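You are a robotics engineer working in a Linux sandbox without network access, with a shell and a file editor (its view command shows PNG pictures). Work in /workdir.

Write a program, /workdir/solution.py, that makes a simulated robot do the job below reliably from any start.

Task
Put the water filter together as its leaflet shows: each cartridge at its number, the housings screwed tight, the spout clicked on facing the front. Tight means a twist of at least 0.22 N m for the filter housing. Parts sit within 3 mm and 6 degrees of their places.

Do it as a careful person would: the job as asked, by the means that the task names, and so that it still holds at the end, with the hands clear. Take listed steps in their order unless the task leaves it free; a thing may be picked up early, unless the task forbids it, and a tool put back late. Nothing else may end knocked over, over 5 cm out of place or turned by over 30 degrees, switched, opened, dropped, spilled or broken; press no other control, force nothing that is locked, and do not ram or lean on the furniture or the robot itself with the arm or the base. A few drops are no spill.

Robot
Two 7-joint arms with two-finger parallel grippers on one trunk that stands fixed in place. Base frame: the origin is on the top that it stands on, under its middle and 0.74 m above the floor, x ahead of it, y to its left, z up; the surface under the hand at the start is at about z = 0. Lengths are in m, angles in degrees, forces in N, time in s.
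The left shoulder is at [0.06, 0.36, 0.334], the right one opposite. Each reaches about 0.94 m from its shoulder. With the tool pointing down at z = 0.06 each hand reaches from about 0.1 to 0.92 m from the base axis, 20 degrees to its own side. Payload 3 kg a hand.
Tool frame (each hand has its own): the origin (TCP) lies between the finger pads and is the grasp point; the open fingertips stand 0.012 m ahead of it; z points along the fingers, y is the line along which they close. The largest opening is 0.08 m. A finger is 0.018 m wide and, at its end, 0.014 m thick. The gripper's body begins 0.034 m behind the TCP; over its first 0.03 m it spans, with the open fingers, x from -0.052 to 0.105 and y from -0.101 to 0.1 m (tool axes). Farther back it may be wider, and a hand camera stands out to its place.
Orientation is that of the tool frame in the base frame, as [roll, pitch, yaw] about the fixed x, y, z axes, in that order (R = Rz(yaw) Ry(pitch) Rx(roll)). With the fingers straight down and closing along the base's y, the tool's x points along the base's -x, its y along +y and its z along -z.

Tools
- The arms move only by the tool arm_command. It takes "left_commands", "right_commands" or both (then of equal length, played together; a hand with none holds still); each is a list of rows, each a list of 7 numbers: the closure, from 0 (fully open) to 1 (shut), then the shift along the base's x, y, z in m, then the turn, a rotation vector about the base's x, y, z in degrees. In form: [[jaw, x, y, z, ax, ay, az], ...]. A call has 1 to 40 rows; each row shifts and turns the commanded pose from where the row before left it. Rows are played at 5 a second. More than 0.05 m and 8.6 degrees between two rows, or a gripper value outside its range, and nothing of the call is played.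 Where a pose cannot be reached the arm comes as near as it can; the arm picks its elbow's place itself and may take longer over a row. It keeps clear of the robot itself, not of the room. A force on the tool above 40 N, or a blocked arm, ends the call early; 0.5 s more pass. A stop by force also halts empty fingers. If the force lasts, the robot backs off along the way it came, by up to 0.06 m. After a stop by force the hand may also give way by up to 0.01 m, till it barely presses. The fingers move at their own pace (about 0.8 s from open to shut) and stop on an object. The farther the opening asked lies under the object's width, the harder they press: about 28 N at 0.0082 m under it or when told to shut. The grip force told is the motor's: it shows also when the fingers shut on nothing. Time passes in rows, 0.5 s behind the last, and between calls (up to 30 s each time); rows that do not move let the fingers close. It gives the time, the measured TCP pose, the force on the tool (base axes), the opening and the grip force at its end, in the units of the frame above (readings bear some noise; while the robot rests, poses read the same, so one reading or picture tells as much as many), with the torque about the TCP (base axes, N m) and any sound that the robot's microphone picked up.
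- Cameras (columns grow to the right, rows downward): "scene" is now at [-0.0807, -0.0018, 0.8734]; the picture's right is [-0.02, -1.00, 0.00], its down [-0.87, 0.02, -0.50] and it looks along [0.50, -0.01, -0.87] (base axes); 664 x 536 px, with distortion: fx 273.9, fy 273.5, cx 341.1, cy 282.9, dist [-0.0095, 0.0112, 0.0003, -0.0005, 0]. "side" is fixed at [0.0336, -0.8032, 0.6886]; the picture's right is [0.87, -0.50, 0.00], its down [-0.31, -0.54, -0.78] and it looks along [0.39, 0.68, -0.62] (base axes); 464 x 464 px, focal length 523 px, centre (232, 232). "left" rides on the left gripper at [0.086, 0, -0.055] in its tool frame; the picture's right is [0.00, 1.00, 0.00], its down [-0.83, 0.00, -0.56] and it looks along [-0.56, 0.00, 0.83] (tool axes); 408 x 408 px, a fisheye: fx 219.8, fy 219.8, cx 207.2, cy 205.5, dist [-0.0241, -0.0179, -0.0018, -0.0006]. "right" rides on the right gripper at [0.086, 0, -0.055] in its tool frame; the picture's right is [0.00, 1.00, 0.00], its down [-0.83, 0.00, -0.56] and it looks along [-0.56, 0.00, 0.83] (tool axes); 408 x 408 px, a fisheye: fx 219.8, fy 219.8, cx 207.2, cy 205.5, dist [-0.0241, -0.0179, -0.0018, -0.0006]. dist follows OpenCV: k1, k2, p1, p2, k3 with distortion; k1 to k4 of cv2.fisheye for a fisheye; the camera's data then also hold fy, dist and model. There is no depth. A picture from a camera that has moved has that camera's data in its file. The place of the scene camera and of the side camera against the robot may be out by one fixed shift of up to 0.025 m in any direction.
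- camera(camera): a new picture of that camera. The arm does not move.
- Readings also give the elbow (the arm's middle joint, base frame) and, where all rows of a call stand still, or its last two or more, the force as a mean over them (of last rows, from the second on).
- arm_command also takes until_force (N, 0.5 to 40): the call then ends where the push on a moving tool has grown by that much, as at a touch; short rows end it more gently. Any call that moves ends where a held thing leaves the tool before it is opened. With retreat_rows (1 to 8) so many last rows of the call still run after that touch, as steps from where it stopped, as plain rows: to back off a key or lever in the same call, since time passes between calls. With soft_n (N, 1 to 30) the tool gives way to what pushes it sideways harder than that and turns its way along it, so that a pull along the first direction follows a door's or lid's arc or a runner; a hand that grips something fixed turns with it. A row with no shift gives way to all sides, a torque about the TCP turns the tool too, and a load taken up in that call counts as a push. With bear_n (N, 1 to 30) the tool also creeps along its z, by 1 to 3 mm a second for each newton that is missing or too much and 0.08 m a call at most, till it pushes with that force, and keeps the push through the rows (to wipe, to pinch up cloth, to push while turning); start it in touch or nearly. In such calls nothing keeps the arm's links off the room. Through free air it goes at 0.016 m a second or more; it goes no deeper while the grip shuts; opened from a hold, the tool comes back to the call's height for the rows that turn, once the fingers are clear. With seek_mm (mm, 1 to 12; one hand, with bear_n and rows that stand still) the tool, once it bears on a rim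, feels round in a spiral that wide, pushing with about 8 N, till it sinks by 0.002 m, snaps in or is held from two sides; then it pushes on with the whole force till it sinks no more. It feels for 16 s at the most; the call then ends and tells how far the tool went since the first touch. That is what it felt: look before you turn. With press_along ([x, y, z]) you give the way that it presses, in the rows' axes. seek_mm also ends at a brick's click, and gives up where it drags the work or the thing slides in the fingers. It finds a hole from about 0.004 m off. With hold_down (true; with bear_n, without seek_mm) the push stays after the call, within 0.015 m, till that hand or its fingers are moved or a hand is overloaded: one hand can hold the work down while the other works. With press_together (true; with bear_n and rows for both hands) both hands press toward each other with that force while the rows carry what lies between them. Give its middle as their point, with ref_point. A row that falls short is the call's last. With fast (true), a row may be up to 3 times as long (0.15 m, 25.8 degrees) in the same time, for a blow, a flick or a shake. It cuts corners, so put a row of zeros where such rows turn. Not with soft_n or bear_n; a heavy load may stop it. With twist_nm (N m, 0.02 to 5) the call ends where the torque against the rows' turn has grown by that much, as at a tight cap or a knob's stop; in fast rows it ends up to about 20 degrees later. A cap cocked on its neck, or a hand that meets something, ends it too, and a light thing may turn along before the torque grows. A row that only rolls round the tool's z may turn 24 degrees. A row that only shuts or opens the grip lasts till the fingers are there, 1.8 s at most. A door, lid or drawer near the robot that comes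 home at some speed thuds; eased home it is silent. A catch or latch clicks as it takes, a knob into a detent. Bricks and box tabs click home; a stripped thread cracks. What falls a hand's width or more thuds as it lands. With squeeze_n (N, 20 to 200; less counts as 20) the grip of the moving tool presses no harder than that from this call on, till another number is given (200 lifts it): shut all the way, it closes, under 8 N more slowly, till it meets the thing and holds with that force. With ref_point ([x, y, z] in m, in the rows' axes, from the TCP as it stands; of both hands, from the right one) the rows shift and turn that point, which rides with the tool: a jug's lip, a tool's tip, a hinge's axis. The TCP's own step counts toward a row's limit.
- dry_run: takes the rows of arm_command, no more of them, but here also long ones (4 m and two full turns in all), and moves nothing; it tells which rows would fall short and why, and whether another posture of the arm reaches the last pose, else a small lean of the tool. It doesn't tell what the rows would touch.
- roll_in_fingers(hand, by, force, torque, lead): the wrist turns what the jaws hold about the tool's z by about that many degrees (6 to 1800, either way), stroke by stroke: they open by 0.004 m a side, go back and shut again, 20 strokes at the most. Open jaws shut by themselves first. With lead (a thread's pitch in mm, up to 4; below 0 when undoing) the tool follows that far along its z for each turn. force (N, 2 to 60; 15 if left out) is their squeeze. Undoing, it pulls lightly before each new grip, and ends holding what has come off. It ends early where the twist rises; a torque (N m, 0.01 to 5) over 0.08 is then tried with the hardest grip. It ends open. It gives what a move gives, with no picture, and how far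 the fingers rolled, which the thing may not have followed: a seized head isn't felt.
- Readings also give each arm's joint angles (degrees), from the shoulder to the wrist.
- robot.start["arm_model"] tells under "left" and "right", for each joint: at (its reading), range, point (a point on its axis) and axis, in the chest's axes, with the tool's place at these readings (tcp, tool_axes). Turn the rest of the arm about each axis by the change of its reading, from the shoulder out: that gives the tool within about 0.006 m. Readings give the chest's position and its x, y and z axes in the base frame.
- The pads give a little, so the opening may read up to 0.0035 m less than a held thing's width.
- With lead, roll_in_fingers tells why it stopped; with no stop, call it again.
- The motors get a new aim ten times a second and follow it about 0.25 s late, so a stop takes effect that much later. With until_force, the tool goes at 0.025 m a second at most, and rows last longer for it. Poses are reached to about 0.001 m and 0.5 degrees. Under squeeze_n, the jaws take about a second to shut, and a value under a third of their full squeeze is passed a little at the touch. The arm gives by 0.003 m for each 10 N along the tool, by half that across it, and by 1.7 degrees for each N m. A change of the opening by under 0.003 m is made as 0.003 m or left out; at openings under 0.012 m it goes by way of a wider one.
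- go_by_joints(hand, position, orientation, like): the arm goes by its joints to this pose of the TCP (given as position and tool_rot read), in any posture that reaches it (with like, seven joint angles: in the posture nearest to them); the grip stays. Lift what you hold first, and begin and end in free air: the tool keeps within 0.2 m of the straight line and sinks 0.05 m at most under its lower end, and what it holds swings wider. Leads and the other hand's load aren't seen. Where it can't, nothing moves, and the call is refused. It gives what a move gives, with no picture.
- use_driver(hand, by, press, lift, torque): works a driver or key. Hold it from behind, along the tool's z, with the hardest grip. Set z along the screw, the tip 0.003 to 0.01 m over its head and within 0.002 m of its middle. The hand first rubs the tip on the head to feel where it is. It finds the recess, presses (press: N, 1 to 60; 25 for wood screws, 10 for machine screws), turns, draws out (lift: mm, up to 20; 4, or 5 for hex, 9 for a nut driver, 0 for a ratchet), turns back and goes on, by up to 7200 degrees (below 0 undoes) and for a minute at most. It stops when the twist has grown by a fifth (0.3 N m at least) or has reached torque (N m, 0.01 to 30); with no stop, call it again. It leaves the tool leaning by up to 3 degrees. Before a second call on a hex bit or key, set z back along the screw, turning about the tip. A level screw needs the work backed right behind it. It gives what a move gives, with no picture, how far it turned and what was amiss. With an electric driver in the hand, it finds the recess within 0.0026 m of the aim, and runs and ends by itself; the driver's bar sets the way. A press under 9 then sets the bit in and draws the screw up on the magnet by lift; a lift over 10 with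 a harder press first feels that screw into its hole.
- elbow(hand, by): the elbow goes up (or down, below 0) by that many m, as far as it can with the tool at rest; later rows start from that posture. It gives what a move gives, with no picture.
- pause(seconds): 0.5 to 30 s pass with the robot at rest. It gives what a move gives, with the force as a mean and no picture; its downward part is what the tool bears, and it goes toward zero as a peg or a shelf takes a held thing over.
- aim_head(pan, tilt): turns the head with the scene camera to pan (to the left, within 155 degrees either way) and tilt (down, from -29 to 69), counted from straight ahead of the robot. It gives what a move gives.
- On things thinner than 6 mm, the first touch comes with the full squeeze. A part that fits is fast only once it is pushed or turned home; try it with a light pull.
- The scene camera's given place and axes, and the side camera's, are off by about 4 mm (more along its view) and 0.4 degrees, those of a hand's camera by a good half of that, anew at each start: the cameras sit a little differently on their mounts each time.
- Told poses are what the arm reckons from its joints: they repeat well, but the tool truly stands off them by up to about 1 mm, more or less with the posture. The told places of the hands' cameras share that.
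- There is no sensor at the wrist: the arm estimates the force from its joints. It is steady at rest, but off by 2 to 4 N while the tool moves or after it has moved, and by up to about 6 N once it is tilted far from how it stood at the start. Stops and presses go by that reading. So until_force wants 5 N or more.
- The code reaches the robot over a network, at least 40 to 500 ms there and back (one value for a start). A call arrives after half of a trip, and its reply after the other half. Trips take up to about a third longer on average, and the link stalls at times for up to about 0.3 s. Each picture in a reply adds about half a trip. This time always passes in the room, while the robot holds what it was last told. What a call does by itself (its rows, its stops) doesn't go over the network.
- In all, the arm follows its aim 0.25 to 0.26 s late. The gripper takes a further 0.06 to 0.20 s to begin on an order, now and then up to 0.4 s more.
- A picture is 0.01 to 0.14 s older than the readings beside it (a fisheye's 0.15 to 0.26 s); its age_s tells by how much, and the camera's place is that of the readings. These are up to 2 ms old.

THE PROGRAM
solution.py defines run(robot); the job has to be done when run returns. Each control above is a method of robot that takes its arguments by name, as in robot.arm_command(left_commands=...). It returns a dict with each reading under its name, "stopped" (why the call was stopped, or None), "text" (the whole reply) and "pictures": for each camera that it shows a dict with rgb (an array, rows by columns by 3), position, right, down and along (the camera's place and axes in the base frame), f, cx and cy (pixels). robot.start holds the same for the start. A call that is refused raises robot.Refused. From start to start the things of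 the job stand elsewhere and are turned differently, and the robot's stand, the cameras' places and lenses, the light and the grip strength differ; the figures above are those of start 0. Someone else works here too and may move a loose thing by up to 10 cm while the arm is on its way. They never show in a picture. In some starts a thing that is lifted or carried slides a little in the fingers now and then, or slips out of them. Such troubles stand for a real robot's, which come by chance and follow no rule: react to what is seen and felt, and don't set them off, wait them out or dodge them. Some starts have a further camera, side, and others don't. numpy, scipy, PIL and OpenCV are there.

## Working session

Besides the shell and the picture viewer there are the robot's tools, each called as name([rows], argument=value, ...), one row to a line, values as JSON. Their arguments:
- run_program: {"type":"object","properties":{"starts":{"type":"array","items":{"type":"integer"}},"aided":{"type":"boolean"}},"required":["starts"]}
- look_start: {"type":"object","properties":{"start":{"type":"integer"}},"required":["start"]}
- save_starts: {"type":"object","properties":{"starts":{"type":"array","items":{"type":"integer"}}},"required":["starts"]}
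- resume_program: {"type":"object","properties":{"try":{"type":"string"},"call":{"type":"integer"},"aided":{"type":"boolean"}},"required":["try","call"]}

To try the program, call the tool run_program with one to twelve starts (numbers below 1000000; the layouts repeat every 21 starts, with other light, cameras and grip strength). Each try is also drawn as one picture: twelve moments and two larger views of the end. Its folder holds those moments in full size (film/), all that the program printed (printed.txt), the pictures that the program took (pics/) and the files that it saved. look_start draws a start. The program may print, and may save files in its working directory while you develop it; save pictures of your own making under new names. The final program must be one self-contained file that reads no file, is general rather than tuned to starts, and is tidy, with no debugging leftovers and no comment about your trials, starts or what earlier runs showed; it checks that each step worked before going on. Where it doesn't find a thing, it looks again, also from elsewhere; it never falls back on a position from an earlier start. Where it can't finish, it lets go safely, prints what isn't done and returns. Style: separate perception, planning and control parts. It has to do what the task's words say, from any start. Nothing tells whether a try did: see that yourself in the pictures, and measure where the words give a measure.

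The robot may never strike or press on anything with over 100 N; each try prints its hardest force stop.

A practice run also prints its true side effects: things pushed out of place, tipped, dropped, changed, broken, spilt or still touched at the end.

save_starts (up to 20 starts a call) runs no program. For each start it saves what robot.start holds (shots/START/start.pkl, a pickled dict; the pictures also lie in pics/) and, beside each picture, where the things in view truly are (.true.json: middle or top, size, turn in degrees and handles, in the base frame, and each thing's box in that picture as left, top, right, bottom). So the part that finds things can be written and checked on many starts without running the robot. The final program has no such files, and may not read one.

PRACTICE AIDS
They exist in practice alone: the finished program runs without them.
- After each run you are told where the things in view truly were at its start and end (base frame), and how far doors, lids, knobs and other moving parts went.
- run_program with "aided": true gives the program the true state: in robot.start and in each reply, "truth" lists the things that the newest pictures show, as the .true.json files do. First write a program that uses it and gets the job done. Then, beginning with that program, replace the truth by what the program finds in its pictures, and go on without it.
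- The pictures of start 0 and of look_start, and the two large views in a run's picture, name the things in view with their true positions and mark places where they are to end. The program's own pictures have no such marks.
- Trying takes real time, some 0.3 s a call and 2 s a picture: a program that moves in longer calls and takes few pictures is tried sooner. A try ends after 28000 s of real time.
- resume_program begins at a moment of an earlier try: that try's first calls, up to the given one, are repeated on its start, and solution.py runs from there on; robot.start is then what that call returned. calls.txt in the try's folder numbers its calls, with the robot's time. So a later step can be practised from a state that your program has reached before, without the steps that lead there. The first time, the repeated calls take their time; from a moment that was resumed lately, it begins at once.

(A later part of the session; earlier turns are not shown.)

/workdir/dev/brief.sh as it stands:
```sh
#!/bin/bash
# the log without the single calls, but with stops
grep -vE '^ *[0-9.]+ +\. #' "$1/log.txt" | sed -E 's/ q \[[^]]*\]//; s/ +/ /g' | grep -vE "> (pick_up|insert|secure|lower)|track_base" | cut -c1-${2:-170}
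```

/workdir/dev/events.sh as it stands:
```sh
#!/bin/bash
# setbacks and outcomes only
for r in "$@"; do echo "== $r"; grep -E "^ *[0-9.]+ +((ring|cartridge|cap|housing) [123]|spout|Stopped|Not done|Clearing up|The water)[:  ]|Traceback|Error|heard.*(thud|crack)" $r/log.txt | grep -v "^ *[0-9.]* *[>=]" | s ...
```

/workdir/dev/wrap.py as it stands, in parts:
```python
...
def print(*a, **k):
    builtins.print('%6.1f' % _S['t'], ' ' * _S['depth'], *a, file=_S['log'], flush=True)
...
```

run_program(starts=[50,51,52,53,54,55,56,57,58,59], aided=true)

```text
start 50: the program ran to its end; ended at 2859 s after 1429 calls; force stops 0; side effects: none; picture: runs/053_start50/film.png
truly, at the start (base frame, m): sealing ring middle [0.295, 0.202, 0.021], turned -96.0 degrees; sediment cartridge middle [0.295, 0.3, 0.048], turned -93.0 degrees; end cap middle [0.131, -0.156, 0.007], turned -155.0 degrees; sealing ring middle [0.366, 0.194, 0.021], turned -96.0 degrees; carbon cartridge middle [0.178, 0.238, 0.048], turned -86.0 degrees; end cap middle [0.335, -0.478, 0.007], turned 13.0 degrees; sealing ring middle [0.438, 0.186, 0.021], turned -96.0 degrees; block cartridge middle [0.32, 0.466, 0.048], turned -117.0 degrees; end cap middle [0.241, -0.408, 0.007], turned -20.0 degrees; filter housing middle [0.234, -0.308, 0.026], turned -45.0 degrees; filter housing middle [0.336, -0.278, 0.052], turned -89.0 degrees; filter housing middle [0.454, -0.227, 0.052], turned -47.0 degrees; filter spout middle [0.409, -0.097, 0.031], turned 169.0 degrees; filter leaflet middle [0.61, 0.048, 0.133], turned -91.0 degrees; seal rest middle [0.366, 0.194, 0.009], turned -96.0 degrees; water filter base middle [0.27, -0.043, 0.03], turned -90.0 degrees
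truly, at the end (base frame, m): sealing ring middle [0.295, 0.202, 0.021], turned -96.0 degrees; sediment cartridge middle [0.295, 0.3, 0.048], turned -93.0 degrees; end cap middle [0.131, -0.156, 0.007], turned -155.0 degrees; sealing ring middle [0.366, 0.194, 0.021], turned -96.0 degrees; carbon cartridge middle [0.268, -0.027, 0.086], turned -38.0 degrees; end cap middle [0.267, -0.027, 0.132], turned 87.0 degrees; sealing ring middle [0.269, -0.027, 0.04], turned 147.0 degrees; block cartridge middle [0.32, 0.466, 0.048], turned -117.0 degrees; end cap middle [0.241, -0.408, 0.007], turned -20.0 degrees; filter housing middle [0.234, -0.308, 0.026], turned -45.0 degrees; filter housing middle [0.336, -0.278, 0.052], turned -89.0 degrees; filter housing middle [0.268, -0.027, 0.095], turned -28.0 degrees; filter spout middle [0.409, -0.097, 0.031], turned 169.0 degrees; seal rest middle [0.366, 0.194, 0.009], turned -96.0 degrees

start 51: the program ran to its end; ended at 2082 s after 1349 calls; force stops 1, the hardest at 46 N; side effects: none; picture: runs/053_start51/film.png
truly, at the start (base frame, m): sealing ring middle [0.368, 0.232, 0.021], turned -89.0 degrees; sediment cartridge middle [0.471, 0.339, 0.048], turned -115.0 degrees; end cap middle [0.285, -0.307, 0.007], turned -174.0 degrees; sealing ring middle [0.44, 0.234, 0.021], turned -89.0 degrees; carbon cartridge middle [0.299, 0.299, 0.048], turned -84.0 degrees; end cap middle [0.175, -0.29, 0.007], turned 140.0 degrees; sealing ring middle [0.512, 0.236, 0.021], turned -89.0 degrees; block cartridge middle [0.307, 0.396, 0.048], turned 128.0 degrees; end cap middle [0.448, -0.44, 0.007], turned -54.0 degrees; filter housing middle [0.226, -0.214, 0.052], turned -98.0 degrees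; filter housing middle [0.438, -0.265, 0.052], turned -99.0 degrees; filter housing middle [0.557, -0.246, 0.026], turned 124.0 degrees; filter spout middle [0.518, 0.024, 0.031], turned -170.0 degrees; seal rest middle [0.44, 0.234, 0.009], turned -89.0 degrees; filter leaflet middle [0.69, 0.113, 0.133], turned -89.0 degrees; water filter base middle [0.37, 0.007, 0.03], turned -90.0 degrees
truly, at the end (base frame, m): sealing ring middle [0.368, 0.232, 0.021], turned -89.0 degrees; sediment cartridge middle [0.471, 0.339, 0.048], turned -115.0 degrees; end cap middle [0.285, -0.307, 0.007], turned -174.0 degrees; sealing ring middle [0.44, 0.234, 0.021], turned -89.0 degrees; carbon cartridge middle [0.299, 0.299, 0.048], turned -84.0 degrees; end cap middle [0.175, -0.29, 0.007], turned 140.0 degrees; sealing ring middle [0.37, -0.069, 0.041], turned 155.0 degrees; block cartridge middle [0.37, -0.069, 0.086], turned 97.0 degrees; end cap middle [0.37, -0.068, 0.133], turned 4.0 degrees; filter housing middle [0.226, -0.214, 0.052], turned -98.0 degrees; filter housing middle [0.37, -0.069, 0.095], turned -78.0 degrees; filter housing middle [0.557, -0.246, 0.026], turned 124.0 degrees; filter spout middle [0.518, 0.024, 0.031], turned -170.0 degrees; seal rest middle [0.44, 0.234, 0.009], turned -89.0 degrees

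start 52: the program ran to its end; ended at 2041 s after 1383 calls; force stops 1, the hardest at 40 N; side effects: none; picture: runs/053_start52/film.png
truly, at the start (base frame, m): sealing ring middle [0.313, 0.28, 0.021], turned -89.0 degrees; sediment cartridge middle [0.337, 0.412, 0.048], turned -169.0 degrees; end cap middle [0.382, -0.349, 0.007], turned -81.0 degrees; sealing ring middle [0.385, 0.28, 0.021], turned -89.0 degrees; carbon cartridge middle [0.215, 0.278, 0.048], turned 29.0 degrees; end cap middle [0.18, -0.111, 0.007], turned 151.0 degrees; sealing ring middle [0.457, 0.281, 0.021], turned -89.0 degrees; block cartridge middle [0.343, 0.533, 0.048], turned 118.0 degrees; end cap middle [0.547, -0.28, 0.007], turned 50.0 degrees; filter housing middle [0.273, -0.163, 0.052], turned -81.0 degrees; filter housing middle [0.383, -0.194, 0.026], turned -112.0 degrees; filter housing middle [0.468, -0.06, 0.052], turned -59.0 degrees; filter spout middle [0.451, 0.044, 0.031], turned -147.0 degrees; seal rest middle [0.385, 0.28, 0.009], turned -89.0 degrees; filter leaflet middle [0.655, 0.107, 0.133], turned -93.0 degrees; water filter base middle [0.32, 0.057, 0.03], turned -90.0 degrees
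truly, at the end (base frame, m): sealing ring middle [0.313, 0.28, 0.021], turned -89.0 degrees; sediment cartridge middle [0.337, 0.412, 0.048], turned -169.0 degrees; end cap middle [0.382, -0.349, 0.007], turned -81.0 degrees; sealing ring middle [0.385, 0.28, 0.021], turned -89.0 degrees; carbon cartridge middle [0.215, 0.278, 0.048], turned 29.0 degrees; end cap middle [0.18, -0.111, 0.007], turned 151.0 degrees; sealing ring middle [0.318, -0.018, 0.041], turned -173.0 degrees; block cartridge middle [0.318, -0.017, 0.086], turned 42.0 degrees; end cap middle [0.318, -0.018, 0.132], turned 96.0 degrees; filter housing middle [0.273, -0.163, 0.052], turned -81.0 degrees; filter housing middle [0.383, -0.194, 0.026], turned -112.0 degrees; filter housing middle [0.317, -0.017, 0.095], turned -64.0 degrees; filter spout middle [0.451, 0.044, 0.031], turned -147.0 degrees; seal rest middle [0.385, 0.28, 0.009], turned -89.0 degrees

start 53: the program ran to its end; ended at 2002 s after 1351 calls; force stops 1, the hardest at 40 N; side effects: none; picture: runs/053_start53/film.png
truly, at the start (base frame, m): sealing ring middle [0.35, 0.232, 0.021], turned -82.0 degrees; sediment cartridge middle [0.465, 0.364, 0.048], turned -96.0 degrees; end cap middle [0.35, -0.35, 0.007], turned -36.0 degrees; sealing ring middle [0.422, 0.242, 0.021], turned -82.0 degrees; carbon cartridge middle [0.35, 0.391, 0.048], turned 123.0 degrees; end cap middle [0.259, -0.07, 0.007], turned 150.0 degrees; sealing ring middle [0.493, 0.252, 0.021], turned -82.0 degrees; block cartridge middle [0.384, 0.492, 0.048], turned 58.0 degrees; end cap middle [0.115, -0.242, 0.007], turned -143.0 degrees; filter housing middle [0.354, -0.225, 0.052], turned -120.0 degrees;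 filter housing middle [0.492, -0.257, 0.052], turned -72.0 degrees; filter housing middle [0.562, -0.164, 0.026], turned -177.0 degrees; filter spout middle [0.479, -0.016, 0.031], turned -158.0 degrees; seal rest middle [0.422, 0.242, 0.009], turned -82.0 degrees; filter leaflet middle [0.687, 0.154, 0.133], turned -90.0 degrees; water filter base middle [0.37, 0.007, 0.03], turned -90.0 degrees
truly, at the end (base frame, m): sealing ring middle [0.35, 0.232, 0.021], turned -82.0 degrees; sediment cartridge middle [0.366, 0.12, 0.086], turned -139.0 degrees; end cap middle [0.35, -0.35, 0.007], turned -36.0 degrees; sealing ring middle [0.421, 0.241, 0.021], turned -82.0 degrees; carbon cartridge middle [0.35, 0.391, 0.048], turned 123.0 degrees; end cap middle [0.366, 0.121, 0.132], turned 123.0 degrees; sealing ring middle [0.366, 0.121, 0.041], turned -159.0 degrees; block cartridge middle [0.384, 0.492, 0.048], turned 58.0 degrees; end cap middle [0.115, -0.242, 0.007], turned -143.0 degrees; filter housing middle [0.354, -0.225, 0.052], turned -120.0 degrees; filter housing middle [0.366, 0.121, 0.095], turned -16.0 degrees; filter housing middle [0.562, -0.164, 0.026], turned -177.0 degrees; filter spout middle [0.479, -0.016, 0.031], turned -158.0 degrees; seal rest middle [0.421, 0.241, 0.009], turned -82.0 degrees; filter leaflet middle [0.687, 0.154, 0.133], turned -90.0 degrees

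start 54: the program ran to its end; ended at 2513 s after 1383 calls; force stops 0; side effects: none; picture: runs/053_start54/film.png
truly, at the start (base frame, m): sealing ring middle [0.324, 0.239, 0.021], turned -90.0 degrees; sediment cartridge middle [0.343, 0.408, 0.048], turned -102.0 degrees; end cap middle [0.266, -0.332, 0.007], turned 17.0 degrees; sealing ring middle [0.396, 0.239, 0.021], turned -90.0 degrees; carbon cartridge middle [0.244, 0.23, 0.048], turned -136.0 degrees; end cap middle [0.17, -0.169, 0.007], turned -57.0 degrees; sealing ring middle [0.468, 0.239, 0.021], turned -90.0 degrees; block cartridge middle [0.27, 0.33, 0.048], turned -101.0 degrees; end cap middle [0.434, -0.373, 0.007], turned 133.0 degrees; filter housing middle [0.303, -0.214, 0.026], turned -20.0 degrees; filter housing middle [0.405, -0.241, 0.052], turned -89.0 degrees; filter housing middle [0.524, -0.211, 0.052], turned -74.0 degrees; filter spout middle [0.445, -0.072, 0.01], turned 1.0 degrees; filter leaflet middle [0.617, 0.098, 0.133], turned -90.0 degrees; seal rest middle [0.396, 0.239, 0.009], turned -90.0 degrees; water filter base middle [0.32, 0.007, 0.03], turned -90.0 degrees
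truly, at the end (base frame, m): sealing ring middle [0.324, 0.239, 0.021], turned -90.0 degrees; sediment cartridge middle [0.325, 0.113, 0.086], turned 171.0 degrees; end cap middle [0.266, -0.332, 0.007], turned 17.0 degrees; sealing ring middle [0.326, 0.113, 0.041], turned 91.0 degrees; carbon cartridge middle [0.244, 0.23, 0.048], turned -136.0 degrees; end cap middle [0.17, -0.169, 0.007], turned -57.0 degrees; sealing ring middle [0.468, 0.239, 0.021], turned -90.0 degrees; block cartridge middle [0.27, 0.33, 0.048], turned -101.0 degrees; end cap middle [0.324, 0.113, 0.132], turned -174.0 degrees; filter housing middle [0.303, -0.214, 0.026], turned -20.0 degrees; filter housing middle [0.405, -0.241, 0.052], turned -89.0 degrees; filter housing middle [0.326, 0.113, 0.095], turned -23.0 degrees; filter spout middle [0.445, -0.072, 0.01], turned 1.0 degrees; seal rest middle [0.396, 0.239, 0.009], turned -90.0 degrees

start 55: the program ran to its end; ended at 2546 s after 1311 calls; force stops 2, the hardest at 61 N; side effects: none; picture: runs/053_start55/film.png
truly, at the start (base frame, m): sealing ring middle [0.28, 0.252, 0.021], turned -91.0 degrees; sediment cartridge middle [0.286, 0.328, 0.048], turned -110.0 degrees; end cap middle [0.152, -0.161, 0.007], turned -179.0 degrees; sealing ring middle [0.352, 0.252, 0.021], turned -91.0 degrees; carbon cartridge middle [0.195, 0.262, 0.048], turned -82.0 degrees; end cap middle [0.163, -0.258, 0.007], turned 172.0 degrees; sealing ring middle [0.424, 0.251, 0.021], turned -91.0 degrees; block cartridge middle [0.227, 0.494, 0.048], turned -57.0 degrees; end cap middle [0.317, -0.374, 0.007], turned 176.0 degrees; filter housing middle [0.244, -0.233, 0.052], turned -74.0 degrees; filter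 housing middle [0.33, -0.24, 0.052], turned -84.0 degrees; filter housing middle [0.478, -0.17, 0.052], turned -38.0 degrees; filter spout middle [0.394, -0.061, 0.031], turned -155.0 degrees; filter leaflet middle [0.596, 0.129, 0.133], turned -86.0 degrees; seal rest middle [0.352, 0.252, 0.009], turned -91.0 degrees; water filter base middle [0.27, 0.007, 0.03], turned -90.0 degrees
truly, at the end (base frame, m): sealing ring middle [0.28, 0.253, 0.021], turned -91.0 degrees; sediment cartridge middle [0.278, 0.132, 0.086], turned -153.0 degrees; end cap middle [0.152, -0.161, 0.007], turned -179.0 degrees; sealing ring middle [0.352, 0.252, 0.021], turned -91.0 degrees; carbon cartridge middle [0.195, 0.262, 0.048], turned -82.0 degrees; end cap middle [0.163, -0.258, 0.007], turned 172.0 degrees; sealing ring middle [0.277, 0.132, 0.04], turned 104.0 degrees; block cartridge middle [0.227, 0.494, 0.048], turned -57.0 degrees; end cap middle [0.278, 0.132, 0.132], turned -124.0 degrees; filter housing middle [0.244, -0.233, 0.052], turned -74.0 degrees; filter housing middle [0.33, -0.24, 0.052], turned -84.0 degrees; filter housing middle [0.278, 0.132, 0.095], turned -3.0 degrees; filter spout middle [0.413, -0.03, 0.01], turned 118.0 degrees; seal rest middle [0.352, 0.252, 0.009], turned -91.0 degrees; filter leaflet middle [0.631, 0.137, 0.133], turned -84.0 degrees

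start 56: the program ran to its end; ended at 2138 s after 1401 calls; force stops 3, the hardest at 40 N; side effects: none; picture: runs/053_start56/film.png
truly, at the start (base frame, m): sealing ring middle [0.374, 0.275, 0.021], turned -90.0 degrees; sediment cartridge middle [0.502, 0.405, 0.048], turned -76.0 degrees; end cap middle [0.523, -0.281, 0.007], turned 76.0 degrees; sealing ring middle [0.446, 0.275, 0.021], turned -90.0 degrees; carbon cartridge middle [0.293, 0.273, 0.048], turned -89.0 degrees; end cap middle [0.224, -0.238, 0.007], turned -123.0 degrees; sealing ring middle [0.518, 0.275, 0.021], turned -90.0 degrees; block cartridge middle [0.421, 0.372, 0.048], turned 179.0 degrees; end cap middle [0.621, -0.109, 0.007], turned 109.0 degrees; filter housing middle [0.343, -0.19, 0.026], turned 172.0 degrees; filter housing middle [0.454, -0.195, 0.052], turned -76.0 degrees; filter housing middle [0.534, -0.164, 0.052], turned -88.0 degrees; filter spout middle [0.485, -0.002, 0.031], turned -149.0 degrees; filter leaflet middle [0.668, 0.202, 0.133], turned -90.0 degrees; seal rest middle [0.446, 0.275, 0.009], turned -90.0 degrees; water filter base middle [0.37, 0.057, 0.03], turned -90.0 degrees
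truly, at the end (base frame, m): sealing ring middle [0.374, 0.275, 0.021], turned -90.0 degrees; sediment cartridge middle [0.362, 0.158, 0.086], turned -101.0 degrees; end cap middle [0.362, 0.157, 0.132], turned 124.0 degrees; sealing ring middle [0.363, 0.157, 0.04], turned -152.0 degrees; carbon cartridge middle [0.293, 0.273, 0.048], turned -89.0 degrees; end cap middle [0.224, -0.238, 0.007], turned -123.0 degrees; sealing ring middle [0.518, 0.275, 0.021], turned -90.0 degrees; block cartridge middle [0.421, 0.372, 0.048], turned 179.0 degrees; end cap middle [0.621, -0.109, 0.007], turned 109.0 degrees; filter housing middle [0.343, -0.19, 0.026], turned 172.0 degrees; filter housing middle [0.454, -0.195, 0.052], turned -76.0 degrees; filter housing middle [0.362, 0.158, 0.095], turned -65.0 degrees; filter spout middle [0.485, -0.002, 0.031], turned -149.0 degrees; seal rest middle [0.446, 0.275, 0.009], turned -90.0 degrees; filter leaflet middle [0.668, 0.202, 0.133], turned -90.0 degrees

start 57: the program ran to its end; ended at 1929 s after 686 calls; force stops 0; side effects: none; picture: runs/053_start57/film.png
truly, at the start (base frame, m): sealing ring middle [0.224, 0.24, 0.021], turned -95.0 degrees; sediment cartridge middle [0.377, 0.311, 0.048], turned -87.0 degrees; end cap middle [0.161, -0.266, 0.007], turned -66.0 degrees; sealing ring middle [0.295, 0.234, 0.021], turned -95.0 degrees; carbon cartridge middle [0.286, 0.328, 0.048], turned -31.0 degrees; end cap middle [0.428, -0.343, 0.007], turned 153.0 degrees; sealing ring middle [0.367, 0.229, 0.021], turned -95.0 degrees; block cartridge middle [0.186, 0.475, 0.048], turned 84.0 degrees; end cap middle [0.314, -0.4, 0.007], turned -112.0 degrees; filter housing middle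 [0.235, -0.254, 0.052], turned -93.0 degrees; filter housing middle [0.327, -0.25, 0.026], turned -147.0 degrees; filter housing middle [0.397, -0.106, 0.026], turned 72.0 degrees; filter spout middle [0.385, 0.034, 0.031], turned 174.0 degrees; filter leaflet middle [0.571, 0.165, 0.133], turned -93.0 degrees; water filter base middle [0.27, 0.007, 0.03], turned -90.0 degrees; seal rest middle [0.295, 0.234, 0.009], turned -95.0 degrees
truly, at the end (base frame, m): sealing ring middle [0.223, 0.24, 0.021], turned -94.0 degrees; sediment cartridge middle [0.269, 0.112, 0.086], turned -114.0 degrees; end cap middle [0.161, -0.266, 0.007], turned -66.0 degrees; sealing ring middle [0.295, 0.235, 0.021], turned -94.0 degrees; carbon cartridge middle [0.286, 0.328, 0.048], turned -31.0 degrees; end cap middle [0.269, 0.111, 0.132], turned -160.0 degrees; sealing ring middle [0.27, 0.112, 0.041], turned 67.0 degrees; block cartridge middle [0.186, 0.475, 0.048], turned 84.0 degrees; end cap middle [0.314, -0.4, 0.007], turned -112.0 degrees; filter housing middle [0.268, 0.111, 0.095], turned -147.0 degrees; filter housing middle [0.327, -0.25, 0.026], turned -147.0 degrees; filter housing middle [0.397, -0.106, 0.026], turned 72.0 degrees; filter spout middle [0.385, 0.034, 0.031], turned 174.0 degrees; filter leaflet middle [0.571, 0.165, 0.133], turned -93.0 degrees; seal rest middle [0.295, 0.235, 0.009], turned -94.0 degrees

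start 58: the program ran to its end; ended at 2342 s after 1363 calls; force stops 0; side effects: none; picture: runs/053_start58/film.png
truly, at the start (base frame, m): sealing ring middle [0.309, 0.13, 0.021], turned -89.0 degrees; sediment cartridge middle [0.471, 0.213, 0.048], turned 153.0 degrees; end cap middle [0.524, -0.514, 0.007], turned -125.0 degrees; sealing ring middle [0.381, 0.131, 0.021], turned -89.0 degrees; carbon cartridge middle [0.322, 0.253, 0.048], turned -149.0 degrees; end cap middle [0.169, -0.202, 0.007], turned -144.0 degrees; sealing ring middle [0.453, 0.133, 0.021], turned -89.0 degrees; block cartridge middle [0.37, 0.375, 0.048], turned -51.0 degrees; end cap middle [0.207, -0.392, 0.007], turned -137.0 degrees; filter housing middle [0.305, -0.331, 0.052], turned -92.0 degrees; filter housing middle [0.393, -0.358, 0.026], turned -91.0 degrees; filter housing middle [0.572, -0.237, 0.052], turned -91.0 degrees; filter spout middle [0.488, -0.079, 0.031], turned -147.0 degrees; filter leaflet middle [0.651, 0.068, 0.133], turned -91.0 degrees; water filter base middle [0.32, -0.093, 0.03], turned -90.0 degrees; seal rest middle [0.381, 0.131, 0.009], turned -89.0 degrees
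truly, at the end (base frame, m): sealing ring middle [0.308, 0.13, 0.021], turned -89.0 degrees; sediment cartridge middle [0.471, 0.213, 0.048], turned 153.0 degrees; end cap middle [0.314, -0.166, 0.132], turned -98.0 degrees; sealing ring middle [0.38, 0.132, 0.021], turned -89.0 degrees; carbon cartridge middle [0.322, 0.253, 0.048], turned -149.0 degrees; end cap middle [0.169, -0.202, 0.007], turned -144.0 degrees; sealing ring middle [0.315, -0.166, 0.04], turned -99.0 degrees; block cartridge middle [0.315, -0.166, 0.086], turned 173.0 degrees; end cap middle [0.207, -0.392, 0.007], turned -137.0 degrees; filter housing middle [0.305, -0.331, 0.052], turned -92.0 degrees; filter housing middle [0.518, -0.517, 0.026], turned 42.0 degrees; filter housing middle [0.315, -0.166, 0.095], turned -117.0 degrees; filter spout middle [0.488, -0.079, 0.031], turned -147.0 degrees

start 59: the program ran to its end; ended at 1994 s after 1376 calls; force stops 2, the hardest at 42 N; side effects: none; picture: runs/053_start59/film.png
truly, at the start (base frame, m): sealing ring middle [0.261, 0.239, 0.021], turned -87.0 degrees; sediment cartridge middle [0.316, 0.374, 0.048], turned -74.0 degrees; end cap middle [0.347, -0.408, 0.007], turned 18.0 degrees; sealing ring middle [0.333, 0.242, 0.021], turned -87.0 degrees; carbon cartridge middle [0.231, 0.328, 0.048], turned -96.0 degrees; end cap middle [0.102, -0.072, 0.007], turned 114.0 degrees; sealing ring middle [0.405, 0.246, 0.021], turned -87.0 degrees; block cartridge middle [0.379, 0.435, 0.048], turned -75.0 degrees; end cap middle [0.173, -0.182, 0.007], turned 118.0 degrees; filter housing middle [0.258, -0.214, 0.026], turned -141.0 degrees; filter housing middle [0.344, -0.225, 0.052], turned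 -84.0 degrees; filter housing middle [0.466, -0.245, 0.026], turned -56.0 degrees; filter spout middle [0.409, -0.005, 0.031], turned -163.0 degrees; filter leaflet middle [0.583, 0.101, 0.133], turned -94.0 degrees; seal rest middle [0.333, 0.242, 0.009], turned -87.0 degrees; water filter base middle [0.27, 0.007, 0.03], turned -90.0 degrees
truly, at the end (base frame, m): sealing ring middle [0.261, 0.239, 0.021], turned -87.0 degrees; sediment cartridge middle [0.268, 0.112, 0.086], turned -115.0 degrees; sealing ring middle [0.333, 0.242, 0.021], turned -87.0 degrees; carbon cartridge middle [0.231, 0.328, 0.048], turned -96.0 degrees; end cap middle [0.102, -0.072, 0.007], turned 114.0 degrees; sealing ring middle [0.269, 0.113, 0.04], turned -172.0 degrees; block cartridge middle [0.379, 0.435, 0.048], turned -75.0 degrees; end cap middle [0.173, -0.182, 0.007], turned 118.0 degrees; filter housing middle [0.292, -0.256, 0.026], turned -51.0 degrees; filter housing middle [0.268, 0.113, 0.095], turned -15.0 degrees; filter housing middle [0.466, -0.245, 0.026], turned -56.0 degrees; filter spout middle [0.409, -0.005, 0.031], turned -163.0 degrees; seal rest middle [0.333, 0.242, 0.009], turned -87.0 degrees; filter leaflet middle [0.583, 0.101, 0.133], turned -94.0 degrees
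```

```bash
cd /workdir; grep -h "TROUBLE\|BACK\|Traceback\|Error" runs/053_*/log.txt | cut -c1-220 | head -20; cat > dev/q72.py <<'E'
import sys,numpy as np
C=[]
for run in sys.argv[1:]:
    for l in open(run+'/log.txt'):
        if 'CYCLE' in l: C.append(dict(eval(l.split('CYCLE')[1]),run=run[5:],t=l.split()[0]))
for c in C: c['bad']=bool(c['turning'] or c['opening'] or not c['free']); c['sq']=int(abs(abs(c['yaw'])-90)<10)
print(len(C),'bad',sum(c['bad'] for c in C),'not tight',sum(not c['tight'] for c in C))
for k in 'regrip relax staged deep soft sq seat'.split():
    print(k,[(v,sum(c['bad'] for c in C if c[k]==v),sum(c[k]==v for c in C),'nt %d'%sum(not c['tight'] for c in C if c[k]==v)) for v in sorted({c[k] for c in C})])
for c in C:
    if c['bad'] or c['pre']!=([],True): print(c['run'],c['t'],' '.join(k for k in 'regrip relax staged deep soft sq'.split() if c[k]),*(f'{k}={c[k]}' for k in 'yaw pre tight steps twist rest grip turning opening free'.split()))
E
python dev/q72.py runs/053_*
```

```text
 862.6  TROUBLE {'regrip': 1, 'relax': 1, 'staged': 0, 'deep': 0, 'soft': 0, 'square': 1} the base is not where it was
 418.2  TROUBLE {'regrip': 0, 'relax': 1, 'staged': 1, 'deep': 1, 'soft': 1, 'square': 1} the left hand was stopped: stopped in row 2 (left hand): the force on the tool changed by as much as was asked; the commanded pose
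1152.3  TROUBLE {'regrip': 1, 'relax': 1, 'staged': 0, 'deep': 1, 'soft': 1, 'square': 0} the right hand was stopped: stopped in row 2 (right hand): the force on the tool changed by as much as was asked; the commanded po
2053.5  TROUBLE {'regrip': 1, 'relax': 1, 'staged': 1, 'deep': 1, 'soft': 1, 'square': 0} the base is not where it was
1066.4  BACK {'regrip': 0, 'relax': 0, 'staged': 1, 'deep': 1, 'soft': 1, 'square': 0} ([40], True)
1147.1  BACK {'regrip': 0, 'relax': 1, 'staged': 1, 'deep': 0, 'soft': 1, 'square': 0} ([40], True)
1150.1  TROUBLE {'regrip': 1, 'relax': 0, 'staged': 1, 'deep': 1, 'soft': 1, 'square': 1} the base is not where it was
391 bad 11 not tight 49
regrip [(0, 7, 196, 'nt 25'), (1, 4, 195, 'nt 24')]
relax [(0, 5, 185, 'nt 23'), (1, 6, 206, 'nt 26')]
staged [(0, 8, 203, 'nt 26'), (1, 3, 188, 'nt 23')]
deep [(0, 9, 193, 'nt 18'), (1, 2, 198, 'nt 31')]
soft [(0, 8, 263, 'nt 8'), (1, 3, 128, 'nt 41')]
sq [(0, 4, 193, 'nt 45'), (1, 7, 198, 'nt 4')]
seat [(0, 10, 216, 'nt 30'), (1, 0, 43, 'nt 6'), (2, 1, 132, 'nt 13')]
053_start50 669.0 regrip relax yaw=-144 pre=([], False) tight=True steps=9 twist=0.51 rest=-0.03 grip=36.0 turning=[] opening=[] free=True
053_start53 381.1 regrip staged sq yaw=90 pre=([], True) tight=False steps=7 twist=-0.0 rest=-0.0 grip=43.7 turning=[40] opening=[] free=True
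053_start54 826.9 relax staged soft yaw=-66 pre=([], True) tight=True steps=10 twist=0.65 rest=-0.02 grip=20.0 turning=[] opening=[] free=False
053_start55 778.6 regrip relax yaw=-64 pre=([], True) tight=True steps=11 twist=0.75 rest=0.3 grip=40.2 turning=[] opening=[61] free=False
053_start55 1555.7 soft sq yaw=-88 pre=([], True) tight=True steps=9 twist=0.84 rest=0.84 grip=19.7 turning=[] opening=[] free=False
053_start55 1643.6 regrip relax staged sq yaw=-82 pre=([], True) tight=False steps=6 twist=-0.03 rest=-0.1 grip=37.5 turning=[58] opening=[] free=True
053_start55 1804.8 relax sq yaw=-90 pre=([], True) tight=True steps=11 twist=0.51 rest=0.01 grip=40.0 turning=[] opening=[] free=False
053_start55 2032.8 sq yaw=-90 pre=([], True) tight=True steps=10 twist=0.55 rest=0.55 grip=39.9 turning=[] opening=[] free=False
053_start56 1029.8 deep yaw=-46 pre=([], True) tight=False steps=7 twist=0.27 rest=0.27 grip=27.4 turning=[40] opening=[] free=True
053_start58 836.1 soft yaw=78 pre=([], True) tight=True steps=14 twist=0.74 rest=0.74 grip=15.4 turning=[] opening=[] free=False
053_start59 397.9 relax deep sq yaw=-98 pre=([], True) tight=False steps=11 twist=0.11 rest=0.11 grip=40.6 turning=[40] opening=[] free=True
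053_start59 1146.2 regrip relax sq yaw=-88 pre=([], False) tight=True steps=8 twist=0.52 rest=-0.09 grip=42.4 turning=[42] opening=[] free=True
```

```bash
cd /workdir; cat >> dev/q72.py <<'E'
print()
for lo,hi in ((0,18),(18,21),(21,26),(26,32),(32,50)):
    for d in (0,1):
        s=[c for c in C if lo<=c['grip']<hi and c['deep']==d]
        if s: print('grip',lo,hi,'deep',d,len(s),'not tight',sum(not c['tight'] for c in s),'median twist %.2f'%np.median([c['twist'] for c in s]),'steps %.1f'%np.mean([c['steps'] for c in s]))
E
python dev/q72.py runs/053_* | tail -11; tail -5 runs/053_start57/log.txt | cut -c1-250; grep -c CYCLE runs/053_*/log.txt; grep -l "TROUBLE.*row 2" runs/053_*/log.txt;  grep -h -B4 "TROUBLE.*row 2" runs/053_*/log.txt | cut -c1-200; bash dev/events.sh runs/053_start55 | cut -c1-200 | head -20
```

```text
grip 0 18 deep 0 25 not tight 5 median twist 0.59 steps 15.6
grip 0 18 deep 1 16 not tight 8 median twist 0.46 steps 17.2
grip 18 21 deep 0 35 not tight 9 median twist 0.58 steps 16.6
grip 18 21 deep 1 46 not tight 16 median twist 0.51 steps 16.5
grip 21 26 deep 0 23 not tight 0 median twist 0.59 steps 12.9
grip 21 26 deep 1 15 not tight 3 median twist 0.59 steps 14.7
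grip 26 32 deep 0 40 not tight 1 median twist 0.64 steps 11.2
grip 26 32 deep 1 55 not tight 2 median twist 0.64 steps 10.7
grip 32 50 deep 0 70 not tight 3 median twist 0.57 steps 11.2
grip 32 50 deep 1 66 not tight 2 median twist 0.61 steps 11.6
1924.1  Stopped: Setback('housing 1 could not be fitted')
1924.1  > finish 
1926.5   . #685 go_ l   -> [404.9 219.9 292.7] [-169.9   -4.9   96.2] F [ 1.6 -1.8 -1.4] Mz -0.21 gap 0.0 28.9  
1928.9   . #686 go_ l   -> [460.  420.1 359.6] [-179.7  -22.  -179.9] F [-0.2 -0.8  0.3] Mz -0.32 gap 0.0 28.6  
1928.9  Not done: ring 1, ring 2, ring 3, cartridge 1, cartridge 2, cartridge 3, cap 1, cap 2, cap 3, housing 1, housing 2, housing 3, spout
runs/053_start50/log.txt:43
runs/053_start51/log.txt:44
runs/053_start52/log.txt:44
runs/053_start53/log.txt:43
runs/053_start54/log.txt:44
runs/053_start55/log.txt:42
runs/053_start56/log.txt:44
runs/053_start57/log.txt:0
runs/053_start58/log.txt:44
runs/053_start59/log.txt:43
runs/053_start53/log.txt
runs/053_start55/log.txt
 416.4  . #243 arm l 3 x [0. 0. 0. 0. 0. 0.]  -> [363.6 113.5 136.2] [179.8  -0.2  92.5] F [-7.4  0.   4.5] Mz 0.06 gap 62.0 0.1  
 416.4  CYCLE {'regrip': 0, 'relax': 1, 'staged': 1, 'deep': 0, 'soft': 1, 'square': 1, 'seat': 0, 'yaw': 92, 'pre': ([], True), 'tight': True, 'steps': 10, 'twist': 0.92, 'rest': 0.01, 'grip': 16.5, 
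 417.1  . #244 arm l 1 x [ 0.   0.   0.   0.   0.  -4.5]  -> [366.3 114.5 136.1] [179.7  -0.4  89.9] F [-1.2  3.4 -0.8] Mz 0.96 gap 63.2 0.1  
 418.2  . #245 arm l 2 x [ 0.7 -1.5 -9.1 -0.4  0.3 -1.9] {'until_force': 14} -> [366.2 114.6 135.9] [179.5  -0.2  90. ] F [-2.8  0.2  2.1] Mz 0.26 gap 62.8 0.0 STOP stopped in row 2 (left hand): the f
 418.2  TROUBLE {'regrip': 0, 'relax': 1, 'staged': 1, 'deep': 1, 'soft': 1, 'square': 1} the left hand was stopped: stopped in row 2 (left hand): the force on the tool changed by as much as was asked
--
1149.5  . #583 arm r 1 x [0. 0. 0. 0. 0. 0.]  -> [266.4 117.1 136.5] [ 179.8    0.  -113.6] F [-1.4  6.1 -4.6] Mz -0.13 gap 62.5 0.1  
1149.5  CYCLE {'regrip': 0, 'relax': 1, 'staged': 0, 'deep': 0, 'soft': 1, 'square': 0, 'seat': 0, 'yaw': -114, 'pre': ([], True), 'tight': True, 'steps': 18, 'twist': 0.82, 'rest': -0.18, 'grip': 19.
1150.7  . #584 arm r 1 x [ 0.   0.   0.  -0.   0.  -0.4]  -> [266.6 117.  136.4] [ 180.    -0.1 -113.7] F [-2.   4.8 -3.6] Mz 0.03 gap 62.5 0.2  
1152.3  . #585 arm r 2 x [ 2.2 -2.6 -9.4  0.1 -0.  -0.3] {'until_force': 14} -> [266.5 117.1 136.4] [ 180.     0.  -113.7] F [ 0.6  3.3 -2.5] Mz 0.15 gap 62.9 0.0 STOP stopped in row 2 (right hand): t
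1152.3  TROUBLE {'regrip': 1, 'relax': 1, 'staged': 0, 'deep': 1, 'soft': 1, 'square': 0} the right hand was stopped: stopped in row 2 (right hand): the force on the tool changed by as much as was ask
== runs/053_start55
2068.7 . #1063 go_ r -> [239.3 92.6 229.9] [-179.8 0. -149.9] F [ 1.9 0.1 -0.3] Mz -0.02 gap 62.5 0.1 {'heard': 'thud'}
2545.4 Not done: ring 1, ring 2, ring 3, cartridge 1, cartridge 2, cartridge 3, cap 1, cap 2, cap 3, housing 1, housing 2, housing 3, spout
```

```bash
cd /workdir; bash dev/brief.sh runs/053_start57 170 | grep -v "^ *[a-z].* at \[" | tail -n +30 | head -90
```

```text
 214.2 = next_place <right [271.1 108.9 140.6] tilt -1 yaw 120 cost 109> True (0.1s)
 217.3 = check_load in tool [-0.8 0.1 9.1] [-1. -0.1] cap at [270.4 110.3 176.5] lean 0.4 | err [-0.6 1.3 -1.5] true tilt 1 (0.1s)
 219.9 = check_load in tool [-1.2 -0.1 9. ] [-0.4 -0.1] cap at [269.3 111.6 159.9] lean 0.4 | err [-0.7 0.6 -2.1] true tilt 1 (0.1s)
 244.1 = gauge 0.5 (0.2s)
 244.1 > complete housing 1
 244.1 = next_pick <left [ 234.8 -254.9 90.9] tilt -15 yaw -150 cost 280> (14.0s)
 267.1 = track housing at [ 233. -255.4 52. ] lean 0.0 | err [-2. -1.4 0. ] true tilt 0 (0.2s)
 272.2 = track housing at [ 234.3 -255.2 52. ] lean 0.0 | err [-0.7 -1.2 0. ] true tilt 0 (0.2s)
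 280.7 = check_load in tool [10.1 0.2 37.9] [-14.7 -0. ] housing at [ 269.5 -235.6 202.4] lean 0.1 | err [-0.5 -0.6 0.4] true tilt 0 (0.2s)
 280.7 = next_place <left [269.6 112. 134.2] tilt -15 yaw 165 cost 99> True (0.1s)
 285.8 = check_load in tool [11. 0.1 37.3] [-14.7 -0.1] housing at [270.7 111.8 222.6] lean 0.3 | err [ 0.7 -1.2 0.6] true tilt 0 (0.2s)
 288.3 = check_load in tool [10.8 0.2 37.3] [-14.7 -0.1] housing at [269.9 110.4 210.8] lean 0.3 | err [ 0.9 -0.6 -0.2] true tilt 1 (0.2s)
 301.6 > screw housing 1
 301.6 = screwing <right [270.2 110.5 137. ] tilt 0 yaw -120 cost 242> 255 (0.4s)
 320.7 housing 1: the right hand was stopped: stopped in row 5 (right hand): the force on the tool changed by as much as was asked; the commanded pose now lies on the row
 320.7 > recover 
 320.7 > screw housing 1
 320.7 = screwing <left [268.8 110.8 137. ] tilt 0 yaw 90 cost 257> 265 (0.3s)
 527.6 = gauge 0.3 (0.2s)
 527.6 housing 1: the housing is not down and tight
 527.6 > recover 
 527.6 > screw housing 1
 527.6 = screwing <left [269.3 110.5 137. ] tilt 0 yaw 60 cost 247> 255 (0.3s)
 680.2 = gauge 0.2 (0.2s)
 680.2 housing 1: the housing is not down and tight
 680.2 > recover 
 680.2 > survey 
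 708.1 = find_parts 
 708.1 > screw housing 1
 708.1 = screwing <left [268.2 111.5 137. ] tilt 0 yaw 90 cost 259> 265 (0.3s)
 886.5 = gauge 0.2 (0.2s)
 886.5 housing 1: the housing is not down and tight
 886.5 > recover 
 886.5 > screw housing 1
 886.5 = screwing <left [269.2 110.5 137. ] tilt 0 yaw 60 cost 247> 255 (0.3s)
1035.6 = gauge 0.6 (0.2s)
1035.6 housing 1: the housing is not down and tight
1035.6 > recover 
1035.6 > screw housing 1
1035.6 = screwing <left [269.1 110.5 137. ] tilt 0 yaw 90 cost 527> 265 (0.3s)
1188.3 = gauge 0.3 (0.2s)
1188.3 housing 1: the housing is not down and tight
1188.3 > recover 
1188.3 > survey 
1222.7 = find_parts 
1222.7 > screw housing 1
1222.7 = screwing <right [267.9 111.7 137. ] tilt 0 yaw -120 cost 542> 255 (0.3s)
1389.8 = gauge 0.1 (0.2s)
1389.8 housing 1: the housing is not down and tight
1389.8 > recover 
1389.8 > screw housing 1
1389.8 = screwing <left [268.7 110.5 137. ] tilt 0 yaw 90 cost 258> 265 (0.3s)
1550.6 = gauge 0.6 (0.2s)
1550.6 housing 1: the housing is not down and tight
1550.6 > recover 
1550.6 > screw housing 1
1550.6 = screwing <right [269.1 110.3 137. ] tilt 0 yaw -120 cost 541> 255 (0.2s)
1709.6 = gauge 0.7 (0.2s)
1709.6 housing 1: the housing is not down and tight
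1709.6 > recover 
1709.6 > survey 
1746.7 = find_parts 
1746.7 > screw housing 1
1746.7 = screwing <right [269. 110.2 137. ] tilt 0 yaw -120 cost 241> 255 (0.2s)
1924.1 = gauge 0.8 (0.2s)
1924.1 housing 1: the housing is not down and tight
1924.1 > recover 
1924.1 Stopped: Setback('housing 1 could not be fitted')
1924.1 > finish 
1928.9 Not done: ring 1, ring 2, ring 3, cartridge 1, cartridge 2, cartridge 3, cap 1, cap 2, cap 3, housing 1, housing 2, housing 3, spout
```

```bash
cd /workdir; awk '$1>=2030 && $1<=2085' runs/053_start55/log.txt | cut -c1-230
```

```text
2032.8  . #1051 arm r 16 x [ 0.  0.  0. -0.  0.  0.]  -> [272.7 115.6 136.2] [-179.3   -0.2  -90.3] F [ 0.2  8.  -8.2] Mz -0.04 gap 62.3 0.1  
2032.8  CYCLE {'regrip': 0, 'relax': 0, 'staged': 0, 'deep': 0, 'soft': 0, 'square': 1, 'seat': 0, 'yaw': -90, 'pre': ([], True), 'tight': True, 'steps': 10, 'twist': 0.55, 'rest': 0.55, 'grip': 39.9, 'turning': [], 'opening': [],
2034.9  . #1052 arm r 13 x [ 0.  0. 25.  0.  0.  0.] {'until_force': 10} -> [274.  114.9 137.4] [-179.4    0.1  -90.5] F [  1.    3.8 -10.2] Mz -0.18 gap 62.3 0.1 STOP stopped in row 6 (right hand): the force on the tool changed b
2039.1  . #1053 arm r 16 x [ 0.  0.  0.  0. -0.  0.]  -> [273.9 114.5 136.9] [-179.7   -0.1  -90.2] F [  0.1   3.6 -10.5] Mz 0.03 gap 62.3 0.1  
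2041.0  . #1054 arm r 13 x [-1.2  1.1 24.3 -0.1 -0.4 -0.1] {'until_force': 10} -> [273.3 115.3 138.3] [-179.4    0.3  -90.2] F [ -0.1   5.3 -10.8] Mz -0.19 gap 62.3 0.1 STOP stopped in row 5 (right hand): the force on the tool cha
2045.2  . #1055 arm r 16 x [0. 0. 0. 0. 0. 0.]  -> [273.7 117.5 139.2] [-179.5    0.4  -89.9] F [ 1.  10.  -9.4] Mz -0.12 gap 62.3 0.0  
2047.6  . #1056 arm r 12 x [-1.  -1.9 22.  -0.6 -0.2 -0.4] {'until_force': 10} -> [273.4 115.5 142.2] [-179.7    1.1  -89.8] F [  2.5   4.9 -13.2] Mz 0.28 gap 62.5 0.0 STOP stopped in row 7 (right hand): the force on the tool chan
2051.9  . #1057 arm r 16 x [0. 0. 0. 0. 0. 0.]  -> [274.1 116.5 142.6] [-179.8    1.1  -89.8] F [  5.4   5.9 -11.9] Mz 0.32 gap 62.7 0.5  
2053.5  . #1058 arm r 3 x [-0.3 -1.9 29.4  0.   0.   0. ]  -> [273.8 112.4 167.3] [-179.9    4.3  -90.5] F [  2.2   1.6 -25.5] Mz -0.02 gap 62.5 0.1  
2053.5  . #1059 cam r
2053.5  TROUBLE {'regrip': 1, 'relax': 1, 'staged': 1, 'deep': 1, 'soft': 1, 'square': 0} the base is not where it was
2057.8  . #1060 arm r 13 x [ 0.  0. 25.  0.  0.  0.] {'until_force': 10} -> [274.  112.9 192.4] [-179.8    4.3  -90.5] F [  3.    1.7 -25.9] Mz -0.04 gap 62.5 0.0  
2057.8  > recover 
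2057.8  > survey 
2061.8   . #1061 go_ r   -> [307.8 132.6 222.9] [-178.8    4.1   30.1] F [  2.    1.5 -25.1] Mz 0.01 gap 62.3 0.1  
2061.8   . #1062 cam r
2068.7   . #1063 go_ r   -> [239.3  92.6 229.9] [-179.8    0.  -149.9] F [ 1.9  0.1 -0.3] Mz -0.02 gap 62.5 0.1  {'heard': 'thud'}
2068.7   . #1064 cam r
2072.2   . #1065 go_ r   -> [274.5  72.9 229.9] [179.9  -0.1 -89.9] F [ 2.6  2.5 -1.3] Mz -0.08 gap 62.5 0.1  
2072.2   . #1066 cam r
2075.5   . #1067 go_ r   -> [ 359.8 -420.5  370. ] [179.9  -5.  154.8] F [3.6 0.7 0.1] Mz 0.05 gap 62.5 0.1  
2075.5   . #1068 cam r
2078.5   . #1069 go_ r   -> [ 459.9 -419.5  359.5] [ 180.   -21.9 -180. ] F [ 2.9  2.5 -0.7] Mz 0.07 gap 62.5 0.0  
2081.3   . #1070 go_ l   -> [359.9 420.2 370.4] [ 179.9   -5.  -155.2] F [ 1.6 -0.6  0.3] Mz 0.16 gap 51.5 0.0  
2081.3   . #1071 cam l
2084.2   . #1072 go_ l   -> [359.8 130.3 369.6] [-179.9   -4.9 -155.1] F [0.9 0.4 0.9] Mz 0.03 gap 51.5 0.0  
2084.2   . #1073 cam l
```

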